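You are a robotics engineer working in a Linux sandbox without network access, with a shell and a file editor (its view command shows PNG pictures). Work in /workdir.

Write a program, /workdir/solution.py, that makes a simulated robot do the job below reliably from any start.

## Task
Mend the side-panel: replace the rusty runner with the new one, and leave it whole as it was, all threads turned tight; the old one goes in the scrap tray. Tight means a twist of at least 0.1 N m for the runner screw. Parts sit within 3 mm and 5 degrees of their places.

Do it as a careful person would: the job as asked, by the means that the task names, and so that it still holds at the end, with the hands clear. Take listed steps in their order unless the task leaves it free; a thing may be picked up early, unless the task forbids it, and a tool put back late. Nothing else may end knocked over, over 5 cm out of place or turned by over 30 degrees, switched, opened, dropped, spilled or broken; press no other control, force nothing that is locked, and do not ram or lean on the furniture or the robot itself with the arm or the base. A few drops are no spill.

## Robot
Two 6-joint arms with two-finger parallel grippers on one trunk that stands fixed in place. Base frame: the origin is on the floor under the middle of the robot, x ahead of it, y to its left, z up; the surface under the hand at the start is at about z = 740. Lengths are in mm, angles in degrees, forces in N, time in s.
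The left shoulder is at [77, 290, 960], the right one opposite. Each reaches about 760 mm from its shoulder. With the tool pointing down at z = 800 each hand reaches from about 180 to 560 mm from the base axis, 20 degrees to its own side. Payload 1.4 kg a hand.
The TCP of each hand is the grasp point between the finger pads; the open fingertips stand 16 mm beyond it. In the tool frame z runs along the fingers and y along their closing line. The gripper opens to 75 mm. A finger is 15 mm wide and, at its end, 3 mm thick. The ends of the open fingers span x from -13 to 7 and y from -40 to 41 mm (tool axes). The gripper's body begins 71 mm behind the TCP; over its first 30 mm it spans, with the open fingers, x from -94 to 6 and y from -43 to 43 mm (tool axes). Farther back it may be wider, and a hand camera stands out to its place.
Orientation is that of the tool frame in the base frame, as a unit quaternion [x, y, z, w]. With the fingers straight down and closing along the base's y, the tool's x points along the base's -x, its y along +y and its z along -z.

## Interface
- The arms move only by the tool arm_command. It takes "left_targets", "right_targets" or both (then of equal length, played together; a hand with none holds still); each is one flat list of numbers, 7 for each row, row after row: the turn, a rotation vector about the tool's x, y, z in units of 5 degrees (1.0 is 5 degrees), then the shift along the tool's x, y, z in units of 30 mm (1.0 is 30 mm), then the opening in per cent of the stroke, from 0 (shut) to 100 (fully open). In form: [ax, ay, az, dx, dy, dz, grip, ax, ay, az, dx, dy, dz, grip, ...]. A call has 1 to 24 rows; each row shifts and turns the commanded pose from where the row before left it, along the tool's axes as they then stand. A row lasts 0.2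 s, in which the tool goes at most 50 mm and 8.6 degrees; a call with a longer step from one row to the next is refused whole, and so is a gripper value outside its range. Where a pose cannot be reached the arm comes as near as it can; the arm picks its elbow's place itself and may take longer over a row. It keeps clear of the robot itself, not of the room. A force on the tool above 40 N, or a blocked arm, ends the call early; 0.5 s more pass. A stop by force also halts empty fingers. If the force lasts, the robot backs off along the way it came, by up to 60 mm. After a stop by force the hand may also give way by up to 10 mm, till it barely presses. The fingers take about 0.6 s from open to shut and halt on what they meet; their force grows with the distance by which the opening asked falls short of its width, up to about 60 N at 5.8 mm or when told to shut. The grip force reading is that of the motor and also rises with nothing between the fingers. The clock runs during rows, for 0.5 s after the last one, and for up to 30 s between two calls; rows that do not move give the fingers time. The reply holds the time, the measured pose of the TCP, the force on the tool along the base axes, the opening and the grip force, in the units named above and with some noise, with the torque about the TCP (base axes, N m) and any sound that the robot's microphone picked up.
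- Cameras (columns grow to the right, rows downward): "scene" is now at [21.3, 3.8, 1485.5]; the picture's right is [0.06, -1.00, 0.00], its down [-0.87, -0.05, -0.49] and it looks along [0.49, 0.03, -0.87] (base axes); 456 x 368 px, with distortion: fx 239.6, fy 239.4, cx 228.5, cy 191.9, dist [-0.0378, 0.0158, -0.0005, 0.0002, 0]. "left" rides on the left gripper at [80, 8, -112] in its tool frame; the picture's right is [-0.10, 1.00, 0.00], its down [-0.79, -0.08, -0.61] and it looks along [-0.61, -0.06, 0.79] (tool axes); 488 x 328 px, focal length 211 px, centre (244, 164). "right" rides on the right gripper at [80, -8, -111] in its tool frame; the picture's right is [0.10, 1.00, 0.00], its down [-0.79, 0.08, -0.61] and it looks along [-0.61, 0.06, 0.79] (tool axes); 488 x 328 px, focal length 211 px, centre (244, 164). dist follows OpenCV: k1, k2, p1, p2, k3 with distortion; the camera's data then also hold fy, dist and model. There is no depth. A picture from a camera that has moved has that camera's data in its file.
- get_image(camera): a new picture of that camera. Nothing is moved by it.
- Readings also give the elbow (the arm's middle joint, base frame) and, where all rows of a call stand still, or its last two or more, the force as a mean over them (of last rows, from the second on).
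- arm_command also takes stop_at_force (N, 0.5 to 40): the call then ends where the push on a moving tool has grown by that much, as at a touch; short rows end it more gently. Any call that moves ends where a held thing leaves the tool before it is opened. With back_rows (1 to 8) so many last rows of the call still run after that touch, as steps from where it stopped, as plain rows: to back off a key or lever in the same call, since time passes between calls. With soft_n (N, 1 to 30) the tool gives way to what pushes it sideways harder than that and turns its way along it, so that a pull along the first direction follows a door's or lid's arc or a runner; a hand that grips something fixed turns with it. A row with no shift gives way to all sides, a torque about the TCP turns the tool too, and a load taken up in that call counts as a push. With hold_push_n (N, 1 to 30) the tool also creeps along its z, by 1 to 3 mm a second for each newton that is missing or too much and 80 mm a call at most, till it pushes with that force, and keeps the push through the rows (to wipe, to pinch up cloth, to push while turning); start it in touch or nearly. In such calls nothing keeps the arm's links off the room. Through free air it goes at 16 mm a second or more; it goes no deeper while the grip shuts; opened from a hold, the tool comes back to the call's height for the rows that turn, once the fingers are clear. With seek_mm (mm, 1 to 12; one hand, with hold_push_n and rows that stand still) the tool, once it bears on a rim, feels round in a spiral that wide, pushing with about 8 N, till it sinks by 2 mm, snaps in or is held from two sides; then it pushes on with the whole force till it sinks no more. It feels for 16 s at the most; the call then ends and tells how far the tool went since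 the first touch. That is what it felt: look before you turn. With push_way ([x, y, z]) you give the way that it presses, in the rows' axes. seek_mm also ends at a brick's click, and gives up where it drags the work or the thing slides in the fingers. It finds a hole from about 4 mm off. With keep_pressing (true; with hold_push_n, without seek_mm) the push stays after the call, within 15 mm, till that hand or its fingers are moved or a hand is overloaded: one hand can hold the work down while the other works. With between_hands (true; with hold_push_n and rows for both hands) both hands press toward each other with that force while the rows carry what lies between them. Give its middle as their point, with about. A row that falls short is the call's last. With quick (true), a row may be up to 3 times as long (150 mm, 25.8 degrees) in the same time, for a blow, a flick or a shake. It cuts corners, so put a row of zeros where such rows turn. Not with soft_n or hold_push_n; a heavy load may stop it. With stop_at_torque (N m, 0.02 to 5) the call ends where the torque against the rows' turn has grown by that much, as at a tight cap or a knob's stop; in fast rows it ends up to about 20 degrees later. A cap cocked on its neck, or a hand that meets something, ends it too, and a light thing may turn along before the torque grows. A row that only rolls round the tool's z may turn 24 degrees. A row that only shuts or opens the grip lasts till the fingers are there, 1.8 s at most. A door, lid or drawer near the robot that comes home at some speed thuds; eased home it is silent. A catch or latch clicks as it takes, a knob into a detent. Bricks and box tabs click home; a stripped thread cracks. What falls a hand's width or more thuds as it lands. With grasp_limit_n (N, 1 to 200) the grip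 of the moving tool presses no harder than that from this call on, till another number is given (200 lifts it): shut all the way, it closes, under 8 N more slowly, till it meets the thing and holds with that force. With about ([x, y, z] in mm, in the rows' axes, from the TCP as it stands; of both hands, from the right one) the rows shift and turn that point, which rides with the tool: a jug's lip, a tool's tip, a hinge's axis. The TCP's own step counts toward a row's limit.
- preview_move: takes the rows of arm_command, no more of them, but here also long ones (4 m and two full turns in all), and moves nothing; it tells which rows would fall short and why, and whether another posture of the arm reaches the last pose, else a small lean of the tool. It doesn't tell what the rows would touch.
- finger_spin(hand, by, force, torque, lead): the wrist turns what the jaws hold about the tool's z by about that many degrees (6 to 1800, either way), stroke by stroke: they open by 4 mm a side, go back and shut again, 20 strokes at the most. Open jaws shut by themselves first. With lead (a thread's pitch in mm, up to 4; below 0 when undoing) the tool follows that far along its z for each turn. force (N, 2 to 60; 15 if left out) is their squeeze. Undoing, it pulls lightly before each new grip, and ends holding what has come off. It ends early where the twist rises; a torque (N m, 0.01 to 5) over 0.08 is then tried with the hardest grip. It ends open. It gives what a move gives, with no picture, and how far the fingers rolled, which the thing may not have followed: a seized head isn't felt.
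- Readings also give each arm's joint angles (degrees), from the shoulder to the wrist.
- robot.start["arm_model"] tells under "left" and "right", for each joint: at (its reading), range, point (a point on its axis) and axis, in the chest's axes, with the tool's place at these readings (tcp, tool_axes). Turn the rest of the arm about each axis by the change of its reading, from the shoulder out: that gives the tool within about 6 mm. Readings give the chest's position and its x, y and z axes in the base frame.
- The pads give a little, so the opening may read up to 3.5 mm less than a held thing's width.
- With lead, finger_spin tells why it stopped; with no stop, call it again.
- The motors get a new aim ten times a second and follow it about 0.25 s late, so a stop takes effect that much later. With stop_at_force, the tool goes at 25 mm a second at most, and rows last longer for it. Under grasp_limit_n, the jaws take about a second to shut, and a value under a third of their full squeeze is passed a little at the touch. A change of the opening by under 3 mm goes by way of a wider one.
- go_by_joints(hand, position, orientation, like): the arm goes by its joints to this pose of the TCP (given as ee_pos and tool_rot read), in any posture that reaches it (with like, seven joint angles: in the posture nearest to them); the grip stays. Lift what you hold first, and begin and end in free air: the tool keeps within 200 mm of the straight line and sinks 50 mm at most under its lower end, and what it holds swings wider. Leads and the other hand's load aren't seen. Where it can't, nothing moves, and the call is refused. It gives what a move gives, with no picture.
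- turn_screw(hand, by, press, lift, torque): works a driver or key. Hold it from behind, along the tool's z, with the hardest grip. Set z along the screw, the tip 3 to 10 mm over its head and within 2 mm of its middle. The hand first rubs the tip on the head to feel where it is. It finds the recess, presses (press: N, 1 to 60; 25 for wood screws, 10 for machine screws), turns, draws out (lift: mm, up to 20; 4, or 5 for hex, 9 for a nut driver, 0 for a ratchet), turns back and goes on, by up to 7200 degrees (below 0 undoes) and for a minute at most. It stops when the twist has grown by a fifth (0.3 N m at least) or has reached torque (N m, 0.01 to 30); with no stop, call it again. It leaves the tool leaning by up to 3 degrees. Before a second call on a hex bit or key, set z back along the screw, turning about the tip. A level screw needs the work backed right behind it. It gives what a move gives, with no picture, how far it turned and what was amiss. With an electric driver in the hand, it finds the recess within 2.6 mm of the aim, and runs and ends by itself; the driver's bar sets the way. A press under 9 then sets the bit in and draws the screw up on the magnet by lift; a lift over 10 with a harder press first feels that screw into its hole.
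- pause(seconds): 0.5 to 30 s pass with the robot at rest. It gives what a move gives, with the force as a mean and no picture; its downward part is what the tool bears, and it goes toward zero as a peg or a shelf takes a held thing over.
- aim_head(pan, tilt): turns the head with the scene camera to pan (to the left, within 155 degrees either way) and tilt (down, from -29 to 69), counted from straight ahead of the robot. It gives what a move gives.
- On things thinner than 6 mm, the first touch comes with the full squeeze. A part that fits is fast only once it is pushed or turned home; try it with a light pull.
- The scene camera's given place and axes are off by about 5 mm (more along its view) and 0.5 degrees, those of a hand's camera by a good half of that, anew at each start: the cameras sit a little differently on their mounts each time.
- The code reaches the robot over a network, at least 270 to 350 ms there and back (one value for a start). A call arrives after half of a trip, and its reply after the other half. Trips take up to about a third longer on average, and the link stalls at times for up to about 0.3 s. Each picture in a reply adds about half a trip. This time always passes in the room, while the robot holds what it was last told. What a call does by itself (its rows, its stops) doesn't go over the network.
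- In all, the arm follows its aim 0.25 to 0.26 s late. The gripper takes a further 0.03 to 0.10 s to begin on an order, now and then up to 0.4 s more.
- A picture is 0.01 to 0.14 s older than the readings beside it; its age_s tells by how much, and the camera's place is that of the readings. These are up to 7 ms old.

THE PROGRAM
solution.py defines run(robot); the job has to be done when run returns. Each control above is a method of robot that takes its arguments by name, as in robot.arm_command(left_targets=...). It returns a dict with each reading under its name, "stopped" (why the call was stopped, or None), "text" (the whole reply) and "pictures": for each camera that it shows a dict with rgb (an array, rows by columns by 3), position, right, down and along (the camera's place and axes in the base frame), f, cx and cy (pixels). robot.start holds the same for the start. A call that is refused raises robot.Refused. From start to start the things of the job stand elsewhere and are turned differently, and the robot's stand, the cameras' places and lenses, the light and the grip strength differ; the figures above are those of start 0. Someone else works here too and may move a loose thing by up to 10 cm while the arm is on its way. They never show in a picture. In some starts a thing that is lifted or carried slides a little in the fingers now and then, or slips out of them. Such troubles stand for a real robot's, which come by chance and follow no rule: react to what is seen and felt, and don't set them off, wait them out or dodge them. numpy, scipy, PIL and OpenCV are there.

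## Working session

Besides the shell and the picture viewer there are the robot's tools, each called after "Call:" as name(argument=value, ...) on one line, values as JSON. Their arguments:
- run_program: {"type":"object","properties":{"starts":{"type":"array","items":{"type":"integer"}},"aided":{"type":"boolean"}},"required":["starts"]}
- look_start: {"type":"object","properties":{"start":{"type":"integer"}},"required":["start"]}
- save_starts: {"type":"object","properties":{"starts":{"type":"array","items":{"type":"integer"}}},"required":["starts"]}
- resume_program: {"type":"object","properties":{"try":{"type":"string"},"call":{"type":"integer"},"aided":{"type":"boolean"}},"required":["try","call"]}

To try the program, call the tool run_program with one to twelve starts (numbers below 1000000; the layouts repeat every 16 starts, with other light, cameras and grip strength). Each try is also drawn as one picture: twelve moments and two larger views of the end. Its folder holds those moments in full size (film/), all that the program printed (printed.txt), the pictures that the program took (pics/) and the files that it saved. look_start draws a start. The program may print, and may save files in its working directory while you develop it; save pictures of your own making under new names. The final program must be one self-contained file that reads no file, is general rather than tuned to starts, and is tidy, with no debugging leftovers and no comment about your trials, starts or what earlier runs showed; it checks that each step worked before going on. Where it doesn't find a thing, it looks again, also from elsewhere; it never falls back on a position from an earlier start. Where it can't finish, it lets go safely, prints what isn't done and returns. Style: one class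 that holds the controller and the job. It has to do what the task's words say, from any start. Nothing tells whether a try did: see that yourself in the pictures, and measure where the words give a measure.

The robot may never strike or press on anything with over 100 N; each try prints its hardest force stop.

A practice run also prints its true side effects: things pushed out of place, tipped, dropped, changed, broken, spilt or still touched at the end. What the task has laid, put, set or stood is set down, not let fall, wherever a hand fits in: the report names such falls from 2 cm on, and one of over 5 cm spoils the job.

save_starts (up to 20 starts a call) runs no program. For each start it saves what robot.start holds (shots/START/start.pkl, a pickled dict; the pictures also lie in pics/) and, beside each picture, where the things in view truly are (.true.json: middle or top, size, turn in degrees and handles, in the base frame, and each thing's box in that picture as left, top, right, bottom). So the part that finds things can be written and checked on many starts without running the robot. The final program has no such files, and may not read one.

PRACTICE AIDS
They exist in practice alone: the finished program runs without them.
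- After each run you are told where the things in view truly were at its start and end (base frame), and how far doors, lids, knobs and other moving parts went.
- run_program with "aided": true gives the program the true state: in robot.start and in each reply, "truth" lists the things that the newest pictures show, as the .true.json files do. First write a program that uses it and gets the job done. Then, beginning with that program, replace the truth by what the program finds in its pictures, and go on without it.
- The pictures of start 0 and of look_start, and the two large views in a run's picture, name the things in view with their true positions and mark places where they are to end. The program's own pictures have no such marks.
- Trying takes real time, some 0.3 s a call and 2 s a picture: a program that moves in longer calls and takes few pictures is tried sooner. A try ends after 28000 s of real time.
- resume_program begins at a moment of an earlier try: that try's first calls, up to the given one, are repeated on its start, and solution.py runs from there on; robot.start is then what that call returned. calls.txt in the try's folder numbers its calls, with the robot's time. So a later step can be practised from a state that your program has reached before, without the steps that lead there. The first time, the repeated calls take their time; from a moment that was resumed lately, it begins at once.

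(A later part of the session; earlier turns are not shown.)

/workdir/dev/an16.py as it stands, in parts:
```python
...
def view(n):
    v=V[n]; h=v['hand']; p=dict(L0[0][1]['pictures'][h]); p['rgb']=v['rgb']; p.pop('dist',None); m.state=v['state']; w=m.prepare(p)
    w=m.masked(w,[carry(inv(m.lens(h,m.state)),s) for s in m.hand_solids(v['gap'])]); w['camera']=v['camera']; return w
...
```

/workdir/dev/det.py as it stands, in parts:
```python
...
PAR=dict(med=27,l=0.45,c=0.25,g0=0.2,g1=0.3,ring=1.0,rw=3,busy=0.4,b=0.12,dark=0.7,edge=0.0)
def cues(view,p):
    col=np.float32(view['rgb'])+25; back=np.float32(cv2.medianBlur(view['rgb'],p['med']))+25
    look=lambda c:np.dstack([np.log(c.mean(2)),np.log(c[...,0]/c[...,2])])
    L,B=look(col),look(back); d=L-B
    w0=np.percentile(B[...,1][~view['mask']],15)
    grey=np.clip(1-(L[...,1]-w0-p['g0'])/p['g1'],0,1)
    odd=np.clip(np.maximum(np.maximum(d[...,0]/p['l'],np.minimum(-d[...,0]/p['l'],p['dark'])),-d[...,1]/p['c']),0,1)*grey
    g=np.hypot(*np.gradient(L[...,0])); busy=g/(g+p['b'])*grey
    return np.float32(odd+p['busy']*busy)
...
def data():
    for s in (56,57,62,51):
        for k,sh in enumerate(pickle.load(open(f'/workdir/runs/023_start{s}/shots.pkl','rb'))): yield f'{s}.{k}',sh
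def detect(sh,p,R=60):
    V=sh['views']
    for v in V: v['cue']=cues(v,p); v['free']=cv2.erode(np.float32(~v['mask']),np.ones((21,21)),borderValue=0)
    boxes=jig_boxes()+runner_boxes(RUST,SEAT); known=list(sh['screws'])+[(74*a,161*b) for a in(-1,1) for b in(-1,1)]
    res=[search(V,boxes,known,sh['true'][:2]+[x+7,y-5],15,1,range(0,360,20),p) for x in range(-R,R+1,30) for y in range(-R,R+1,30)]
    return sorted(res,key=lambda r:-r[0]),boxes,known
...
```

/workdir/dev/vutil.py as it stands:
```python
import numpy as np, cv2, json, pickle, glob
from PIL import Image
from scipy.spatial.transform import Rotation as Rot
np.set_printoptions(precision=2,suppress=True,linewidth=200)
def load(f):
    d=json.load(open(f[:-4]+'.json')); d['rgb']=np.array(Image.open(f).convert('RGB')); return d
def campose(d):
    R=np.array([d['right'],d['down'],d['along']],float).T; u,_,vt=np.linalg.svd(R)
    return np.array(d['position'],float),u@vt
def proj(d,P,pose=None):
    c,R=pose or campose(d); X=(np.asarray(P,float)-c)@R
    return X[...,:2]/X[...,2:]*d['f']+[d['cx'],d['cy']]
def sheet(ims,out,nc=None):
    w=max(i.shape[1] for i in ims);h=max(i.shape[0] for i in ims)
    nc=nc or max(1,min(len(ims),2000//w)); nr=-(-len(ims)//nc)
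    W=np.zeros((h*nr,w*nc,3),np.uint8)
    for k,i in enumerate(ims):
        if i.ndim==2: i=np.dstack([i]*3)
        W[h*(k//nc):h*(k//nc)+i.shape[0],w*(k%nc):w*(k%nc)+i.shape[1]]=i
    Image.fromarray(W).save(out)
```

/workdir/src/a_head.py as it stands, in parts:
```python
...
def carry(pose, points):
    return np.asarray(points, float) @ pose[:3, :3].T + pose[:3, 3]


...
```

View /workdir/view/a.png

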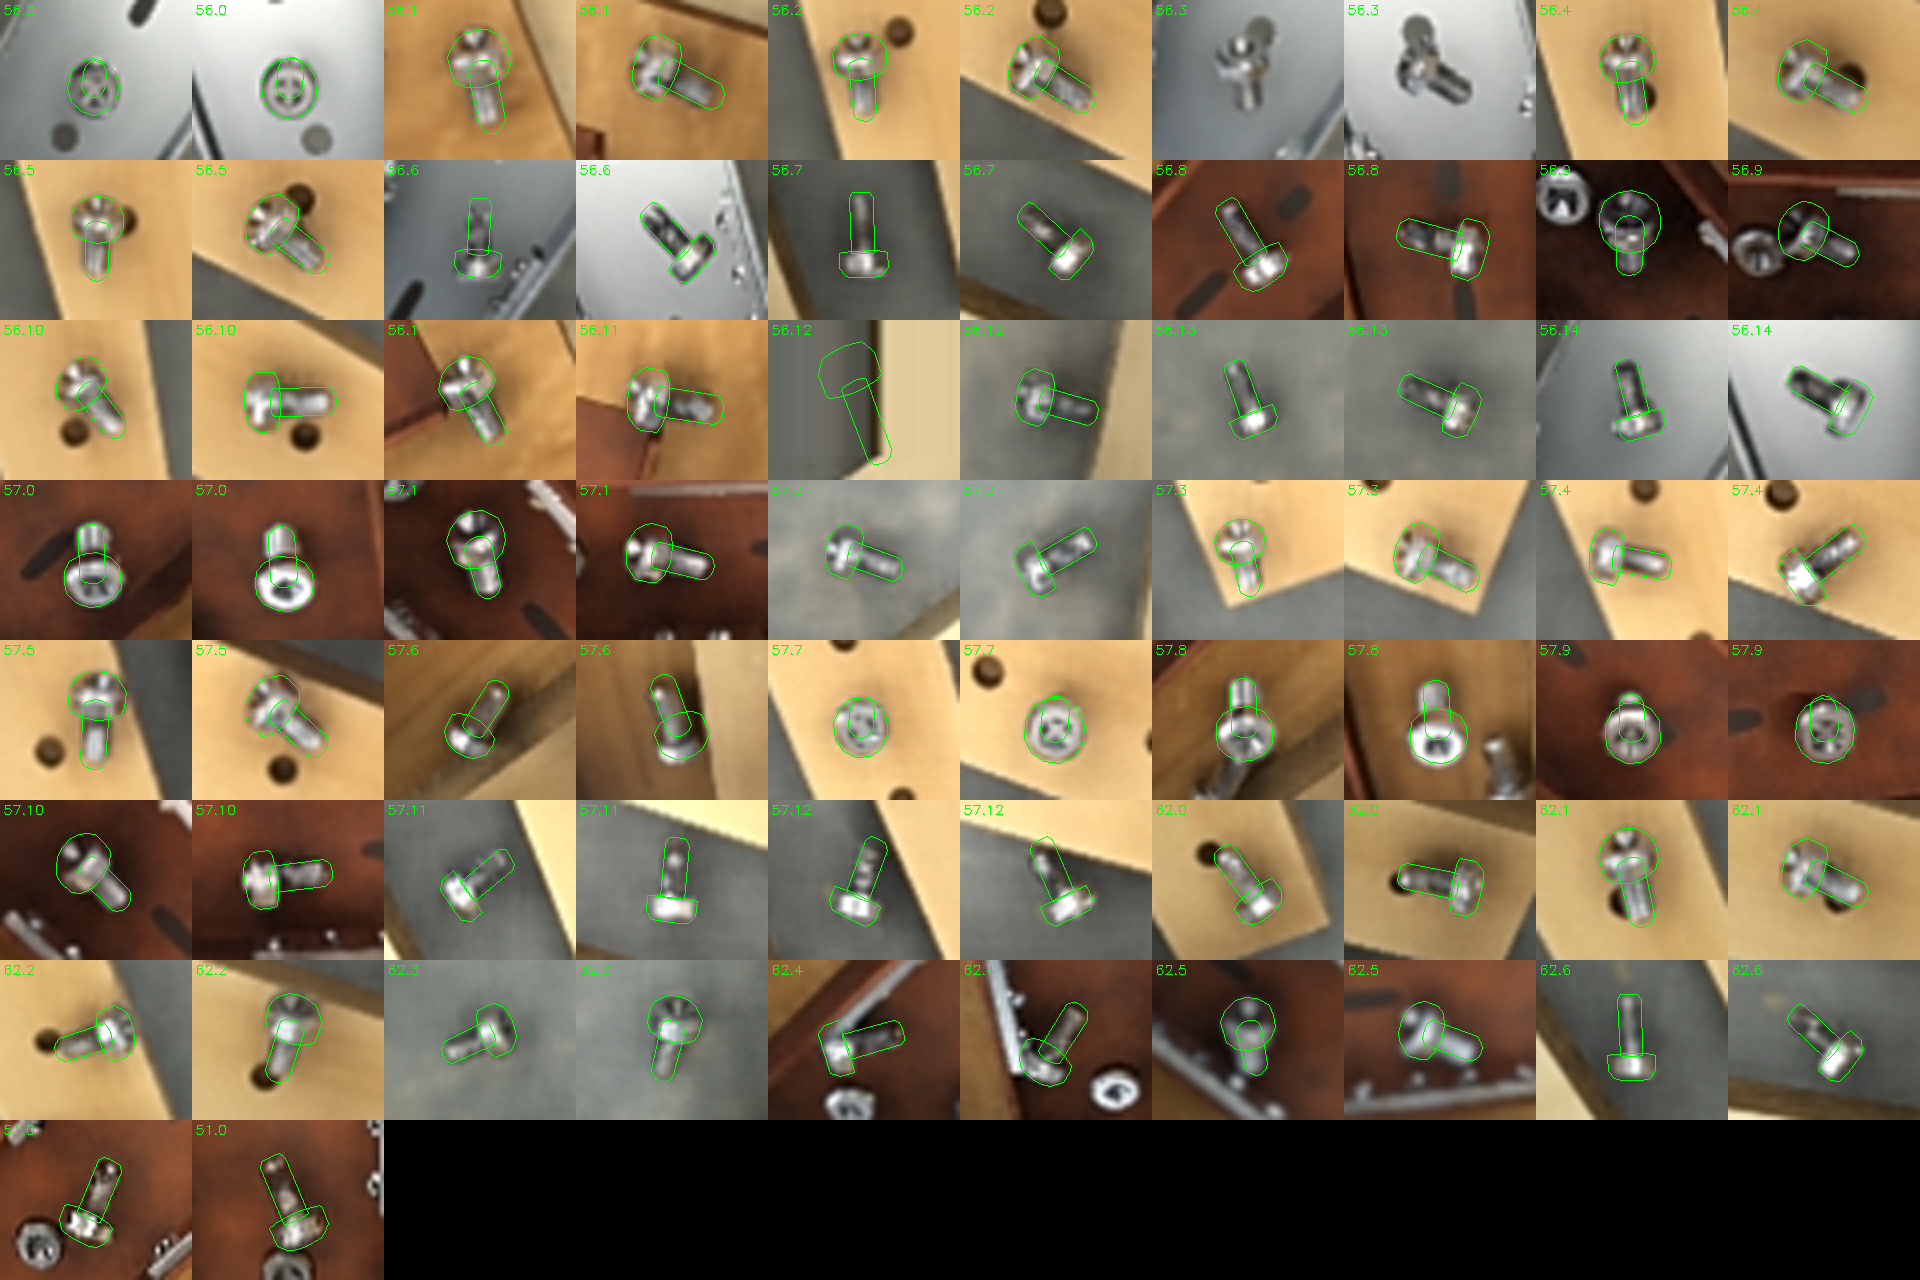

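```bash
cd /workdir; cat > dev/det2.py <<'P'
import sys; sys.path.insert(0,'/workdir/dev')
import det
from det import *
def ground(boxes,P):
    B=np.array(boxes); B=B[B[:,3]-B[:,0]>5]; x,y=P[...,0,None],P[...,1,None]
    return np.where((B[:,0]<=x)&(x<=B[:,3])&(B[:,1]<=y)&(y<=B[:,4]),B[:,5],-1).max(-1)
det.ground=ground
def cues(view,p):
    col=np.float32(view['rgb'])+25; back=np.float32(cv2.medianBlur(view['rgb'],p['med']))+25
    look=lambda c:np.dstack([np.log(c.mean(2)),np.log(c[...,0]/c[...,2])])
    L,B=look(col),look(back); d=L-B
    w0=np.percentile(B[...,1][~view['mask']],15)
    grey=np.clip(1-(L[...,1]-w0-p['g0'])/p['g1'],0,1)
    odd=np.clip(np.maximum(np.maximum(d[...,0]/p['l'],np.minimum(-d[...,0]/p['l'],p['dark'])),-d[...,1]/p['c']),0,1)*grey
    g=np.hypot(*np.gradient(L[...,0])); busy=g/(g+p['b'])*grey
    e=np.sqrt(np.maximum(cv2.cornerMinEigenVal(np.ascontiguousarray(L[...,0]),3,ksize=3),0)); corner=e/(e+p['e'])*grey
    return np.float32(p['odd']*odd+p['busy']*busy+p['corner']*corner)
det.cues=cues
PAR.update(odd=1,corner=0,e=0.04)
def ev(**k):
    p=dict(PAR); p.update(k); out=[]
    for name,sh in data():
        if name=='56.12': sh['views']=sh['views'][1:]
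        res,_,_=detect(sh,p,30 if name in('56.0','56.3','56.6','56.14') else 60)
        d=lambda r:np.hypot(*(carry(r[1],(0,0,7))-sh['true'])[:2])
        good=[r[0] for r in res if d(r)<3]; bad=[r for r in res if d(r)>16 and not(name in('57.8','57.9','57.10') and np.hypot(r[1][0,3]-26,r[1][1,3]+40)<18)]
        out.append((round((good or [0])[0]/bad[0][0],2),name,round((good or [0])[0],2),bad[0][1][:3,3].round().tolist()))
    out.sort(); print(k,'median',out[len(out)//2][0],'min true',sorted(o[2] for o in out)[:4]); print('   ',[(float(o[0]),o[1],o[3]) for o in out[:6]],flush=True)
if __name__=='__main__':
    for a in sys.argv[1:]: ev(**eval('dict(%s)'%a))
P
export OMP_NUM_THREADS=1; (python3 dev/det2.py "" "corner=1,busy=0" "corner=2,busy=0" "corner=1,busy=0,odd=.4,ring=.7" > /tmp/a.txt &  python3 dev/det2.py "ring=1.5" "l=.25,corner=1,busy=0" "l=.25,corner=1,busy=0,med=17" "l=.25,ring=1.5,rw=5,corner=1,busy=0" > /tmp/b.txt; wait); cat /tmp/a.txt /tmp/b.txt | sed 's/np.float32//g'
```

```text
{} median 1.44 min true [0, np.float64(0.31), np.float64(0.36), np.float64(0.36)]
    [(0.0, '56.3', [-139.0, -114.0, 1.0]), (0.93, '56.6', [-139.0, -114.0, 1.0]), (1.0, '56.0', [-133.0, -28.0, 1.0]), (1.03, '56.14', [-138.0, -114.0, 1.0]), (1.04, '56.13', [-102.0, 287.0, 1.0]), (1.12, '57.12', [-33.0, 260.0, 1.0])]
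{'corner': 1, 'busy': 0} median 1.58 min true [0, np.float64(0.48), np.float64(0.54), np.float64(0.54)]
    [(0.0, '56.3', [-139.0, -114.0, 1.0]), (1.02, '56.6', [-139.0, -114.0, 1.0]), (1.08, '56.0', [-137.0, -45.0, 0.0]), (1.11, '56.14', [-138.0, -114.0, 1.0]), (1.11, '57.11', [65.0, 163.0, 21.0]), (1.13, '56.13', [-101.0, 142.0, 0.0])]
{'corner': 2, 'busy': 0} median 1.63 min true [0, np.float64(0.76), np.float64(0.8), np.float64(0.82)]
    [(0.0, '56.3', [-139.0, -114.0, 1.0]), (1.05, '56.6', [-139.0, -114.0, 1.0]), (1.07, '56.0', [-137.0, -45.0, 0.0]), (1.08, '57.11', [65.0, 163.0, 21.0]), (1.09, '56.13', [-101.0, 142.0, 0.0]), (1.13, '56.14', [-138.0, -114.0, 1.0])]
{'corner': 1, 'busy': 0, 'odd': 0.4, 'ring': 0.7} median 1.69 min true [0, np.float64(0.53), np.float64(0.55), np.float64(0.55)]
    [(0.0, '56.3', [-139.0, -114.0, 1.0]), (1.05, '56.13', [-100.0, 142.0, 0.0]), (1.21, '56.6', [-139.0, -114.0, 1.0]), (1.27, '56.14', [-138.0, -114.0, 1.0]), (1.3, '56.0', [-137.0, -45.0, 0.0]), (1.3, '62.4', [-1.0, 37.0, 31.0])]
{'ring': 1.5} median 1.5 min true [0, 0, np.float64(0.17), np.float64(0.19)]
    [(0.0, '56.12', [-40.0, 88.0, 31.0]), (0.0, '56.3', [-139.0, -114.0, 1.0]), (0.69, '56.0', [-133.0, -28.0, 1.0]), (0.78, '56.6', [-139.0, -114.0, 1.0]), (0.85, '56.13', [-102.0, 287.0, 1.0]), (0.85, '56.14', [-138.0, -114.0, 1.0])]
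{'l': 0.25, 'corner': 1, 'busy': 0} median 1.57 min true [0, np.float64(0.5), np.float64(0.54), np.float64(0.56)]
    [(0.0, '56.3', [-139.0, -114.0, 1.0]), (1.01, '56.13', [-100.0, 142.0, 0.0]), (1.07, '56.6', [-139.0, -114.0, 1.0]), (1.1, '56.0', [-137.0, -45.0, 0.0]), (1.15, '57.11', [65.0, 163.0, 21.0]), (1.17, '56.14', [-138.0, -114.0, 1.0])]
{'l': 0.25, 'corner': 1, 'busy': 0, 'med': 17} median 1.64 min true [0, np.float64(0.58), np.float64(0.59), np.float64(0.6)]
    [(0.0, '56.3', [-139.0, -114.0, 1.0]), (1.08, '56.13', [-100.0, 142.0, 0.0]), (1.09, '56.0', [-137.0, -45.0, 0.0]), (1.11, '56.6', [-139.0, -114.0, 1.0]), (1.16, '57.11', [65.0, 163.0, 21.0]), (1.2, '56.14', [-138.0, -114.0, 1.0])]
{'l': 0.25, 'ring': 1.5, 'rw': 5, 'corner': 1, 'busy': 0} median 1.61 min true [0, np.float64(0.24), np.float64(0.3), np.float64(0.34)]
    [(0.0, '56.3', [-139.0, -114.0, 1.0]), (0.94, '56.6', [-139.0, -114.0, 1.0]), (1.02, '56.0', [-137.0, -45.0, 0.0]), (1.07, '56.9', [-3.0, 76.0, 31.0]), (1.12, '57.11', [65.0, 163.0, 21.0]), (1.14, '56.12', [-39.0, 87.0, 31.0])]
```

```bash
cd /workdir; export OMP_NUM_THREADS=1; B="corner=1,busy=0"; (python3 dev/det2.py "$B,odd=.4,ring=.4" "$B,odd=.5,ring=.7,e=.1,l=.3,med=19" "$B,odd=.2,ring=.7,e=.1" "$B,odd=.4,ring=.7,g0=.1,g1=.2,med=19,l=.3" > /tmp/a.txt &  python3 dev/det2.py "$B,odd=.4,ring=.7,rw=5" "$B,odd=.4,ring=.7,rw=2" "$B,odd=.6,ring=.6,dark=.4,l=.3,med=19" "$B,odd=.6,ring=.6,c=.6,l=.3,med=19" > /tmp/b.txt; wait); cat /tmp/a.txt /tmp/b.txt | sed 's/np.float64//g'
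```

```text
{'corner': 1, 'busy': 0, 'odd': 0.4, 'ring': 0.4} median 1.73 min true [(0.71), (0.71), (0.71), (0.73)]
    [(1.03, '56.13', [-100.0, 143.0, 0.0]), (1.25, '56.3', [-139.0, -114.0, 1.0]), (1.26, '56.0', [-120.0, -98.0, 1.0]), (1.29, '56.1', [-45.0, 87.0, 31.0]), (1.3, '62.4', [-1.0, 38.0, 31.0]), (1.31, '56.6', [-157.0, -93.0, 0.0])]
{'corner': 1, 'busy': 0, 'odd': 0.5, 'ring': 0.7, 'e': 0.1, 'l': 0.3, 'med': 19} median 1.76 min true [(0.54), (0.55), (0.55), (0.56)]
    [(1.03, '56.13', [-100.0, 142.0, 0.0]), (1.19, '56.3', [-139.0, -114.0, 1.0]), (1.3, '62.4', [-1.0, 37.0, 31.0]), (1.34, '56.1', [-45.0, 87.0, 31.0]), (1.37, '56.6', [-139.0, -114.0, 1.0]), (1.39, '56.9', [-3.0, 76.0, 31.0])]
{'corner': 1, 'busy': 0, 'odd': 0.2, 'ring': 0.7, 'e': 0.1} median 1.81 min true [(0.41), (0.41), (0.42), (0.43)]
    [(1.02, '56.13', [-100.0, 143.0, 0.0]), (1.25, '56.3', [-139.0, -114.0, 1.0]), (1.32, '62.4', [-1.0, 37.0, 31.0]), (1.35, '56.1', [-45.0, 87.0, 31.0]), (1.37, '57.6', [-28.0, -69.0, 31.0]), (1.43, '56.6', [-139.0, -114.0, 1.0])]
{'corner': 1, 'busy': 0, 'odd': 0.4, 'ring': 0.7, 'g0': 0.1, 'g1': 0.2, 'med': 19, 'l': 0.3} median 1.96 min true [0, (0.53), (0.57), (0.57)]
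    [(0.0, '56.3', [-139.0, -114.0, 1.0]), (1.06, '56.13', [-100.0, 142.0, 0.0]), (1.18, '56.1', [-45.0, 87.0, 31.0]), (1.2, '57.6', [-28.0, -69.0, 31.0]), (1.23, '56.6', [-139.0, -114.0, 1.0]), (1.28, '56.14', [-138.0, -114.0, 1.0])]
{'corner': 1, 'busy': 0, 'odd': 0.4, 'ring': 0.7, 'rw': 5} median 1.73 min true [(0.6), (0.61), (0.62), (0.63)]
    [(1.1, '56.13', [-100.0, 143.0, 0.0]), (1.19, '56.3', [-139.0, -114.0, 1.0]), (1.26, '56.6', [-139.0, -114.0, 1.0]), (1.3, '62.4', [-4.0, 39.0, 31.0]), (1.34, '56.1', [-45.0, 87.0, 31.0]), (1.37, '56.9', [-3.0, 75.0, 31.0])]
{'corner': 1, 'busy': 0, 'odd': 0.4, 'ring': 0.7, 'rw': 2} median 1.63 min true [0, (0.49), (0.5), (0.51)]
    [(0.0, '56.3', [-139.0, -114.0, 1.0]), (0.99, '56.13', [-100.0, 142.0, 0.0]), (1.16, '56.6', [-139.0, -114.0, 1.0]), (1.19, '56.14', [-138.0, -114.0, 1.0]), (1.22, '56.0', [-137.0, -45.0, 0.0]), (1.26, '57.11', [65.0, 163.0, 21.0])]
{'corner': 1, 'busy': 0, 'odd': 0.6, 'ring': 0.6, 'dark': 0.4, 'l': 0.3, 'med': 19} median 1.68 min true [(0.64), (0.65), (0.67), (0.69)]
    [(1.02, '56.13', [-100.0, 142.0, 0.0]), (1.15, '56.0', [-157.0, -93.0, 0.0]), (1.19, '56.3', [-121.0, -108.0, 1.0]), (1.24, '56.6', [-157.0, -93.0, 0.0]), (1.27, '56.14', [-118.0, -95.0, 0.0]), (1.3, '62.4', [-1.0, 38.0, 31.0])]
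{'corner': 1, 'busy': 0, 'odd': 0.6, 'ring': 0.6, 'c': 0.6, 'l': 0.3, 'med': 19} median 1.8 min true [(0.7), (0.71), (0.71), (0.71)]
    [(1.03, '56.13', [-100.0, 142.0, 0.0]), (1.14, '56.3', [-139.0, -114.0, 1.0]), (1.24, '56.1', [-45.0, 87.0, 31.0]), (1.26, '56.6', [-139.0, -114.0, 1.0]), (1.27, '56.0', [-157.0, -93.0, 0.0]), (1.3, '62.4', [-1.0, 38.0, 31.0])]
```

```bash
cd /workdir; export OMP_NUM_THREADS=1; B="corner=1,busy=0,e=.1,l=.3,med=19,ring=.7,rw=4"; (python3 dev/det2.py "$B,odd=.4,c=.5,g0=.12,g1=.25" "$B,odd=.3,c=.3,dark=1,g0=.12,g1=.25" > /tmp/a.txt &  python3 dev/det2.py "$B,odd=.4,c=99,dark=1,g0=.12,g1=.25" "$B,odd=.3,c=.3,dark=1,g0=0,g1=.45" > /tmp/b.txt; wait); cat /tmp/a.txt /tmp/b.txt | sed 's/np.float64//g'; cat dev/reach.py | head -40
```

```text
{'corner': 1, 'busy': 0, 'e': 0.1, 'l': 0.3, 'med': 19, 'ring': 0.7, 'rw': 4, 'odd': 0.4, 'c': 0.5, 'g0': 0.12, 'g1': 0.25} median 2.07 min true [(0.49), (0.51), (0.52), (0.53)]
    [(1.06, '56.13', [-100.0, 143.0, 0.0]), (1.18, '56.1', [-45.0, 87.0, 31.0]), (1.23, '57.6', [-28.0, -69.0, 31.0]), (1.25, '56.3', [-139.0, -114.0, 1.0]), (1.37, '56.11', [-5.0, 87.0, 31.0]), (1.41, '56.6', [-139.0, -114.0, 1.0])]
{'corner': 1, 'busy': 0, 'e': 0.1, 'l': 0.3, 'med': 19, 'ring': 0.7, 'rw': 4, 'odd': 0.3, 'c': 0.3, 'dark': 1, 'g0': 0.12, 'g1': 0.25} median 2.06 min true [(0.45), (0.51), (0.51), (0.51)]
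    [(1.06, '56.13', [-100.0, 143.0, 0.0]), (1.21, '56.3', [-139.0, -114.0, 1.0]), (1.22, '56.1', [-45.0, 87.0, 31.0]), (1.25, '57.6', [-28.0, -69.0, 31.0]), (1.36, '56.6', [-139.0, -114.0, 1.0]), (1.44, '56.11', [-5.0, 87.0, 31.0])]
{'corner': 1, 'busy': 0, 'e': 0.1, 'l': 0.3, 'med': 19, 'ring': 0.7, 'rw': 4, 'odd': 0.4, 'c': 99, 'dark': 1, 'g0': 0.12, 'g1': 0.25} median 1.97 min true [(0.46), (0.46), (0.47), (0.49)]
    [(1.06, '56.1', [-45.0, 87.0, 31.0]), (1.07, '56.13', [-100.0, 143.0, 0.0]), (1.19, '56.3', [-139.0, -114.0, 1.0]), (1.21, '57.6', [-28.0, -69.0, 31.0]), (1.29, '56.11', [-5.0, 87.0, 31.0]), (1.32, '56.6', [-139.0, -114.0, 1.0])]
{'corner': 1, 'busy': 0, 'e': 0.1, 'l': 0.3, 'med': 19, 'ring': 0.7, 'rw': 4, 'odd': 0.3, 'c': 0.3, 'dark': 1, 'g0': 0, 'g1': 0.45} median 2.06 min true [(0.41), (0.45), (0.46), (0.46)]
    [(1.1, '56.13', [-100.0, 142.0, 0.0]), (1.15, '56.1', [-45.0, 87.0, 31.0]), (1.2, '57.6', [-28.0, -69.0, 31.0]), (1.24, '56.3', [-139.0, -114.0, 1.0]), (1.38, '56.11', [-5.0, 87.0, 31.0]), (1.4, '56.0', [-119.0, -95.0, 0.0])]
import sys,pickle; sys.path.insert(0,'dev')
from kin import *
d=pickle.load(open('shots/0/start.pkl','rb'))
A={h:Arm(d['arm_model'][h],np.array(d['chest position'])) for h in ['left','right']}
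a=A['right']
for tilt in [0,20,30,40,45,50,60,70,80,90]:
    out=[]
    for z in [870,900,930,960,1000]:
        ok=[r for r in range(200,800,10) if a.ik(np.array([60+r,-300,z]),tool(0,tilt))[1]<1]
        out.append((z,min(ok),max(ok)) if ok else None)
    print(tilt,out, np.degrees(a.ik(np.array([60+500,-300,900]),tool(0,tilt))[0]).round())
```

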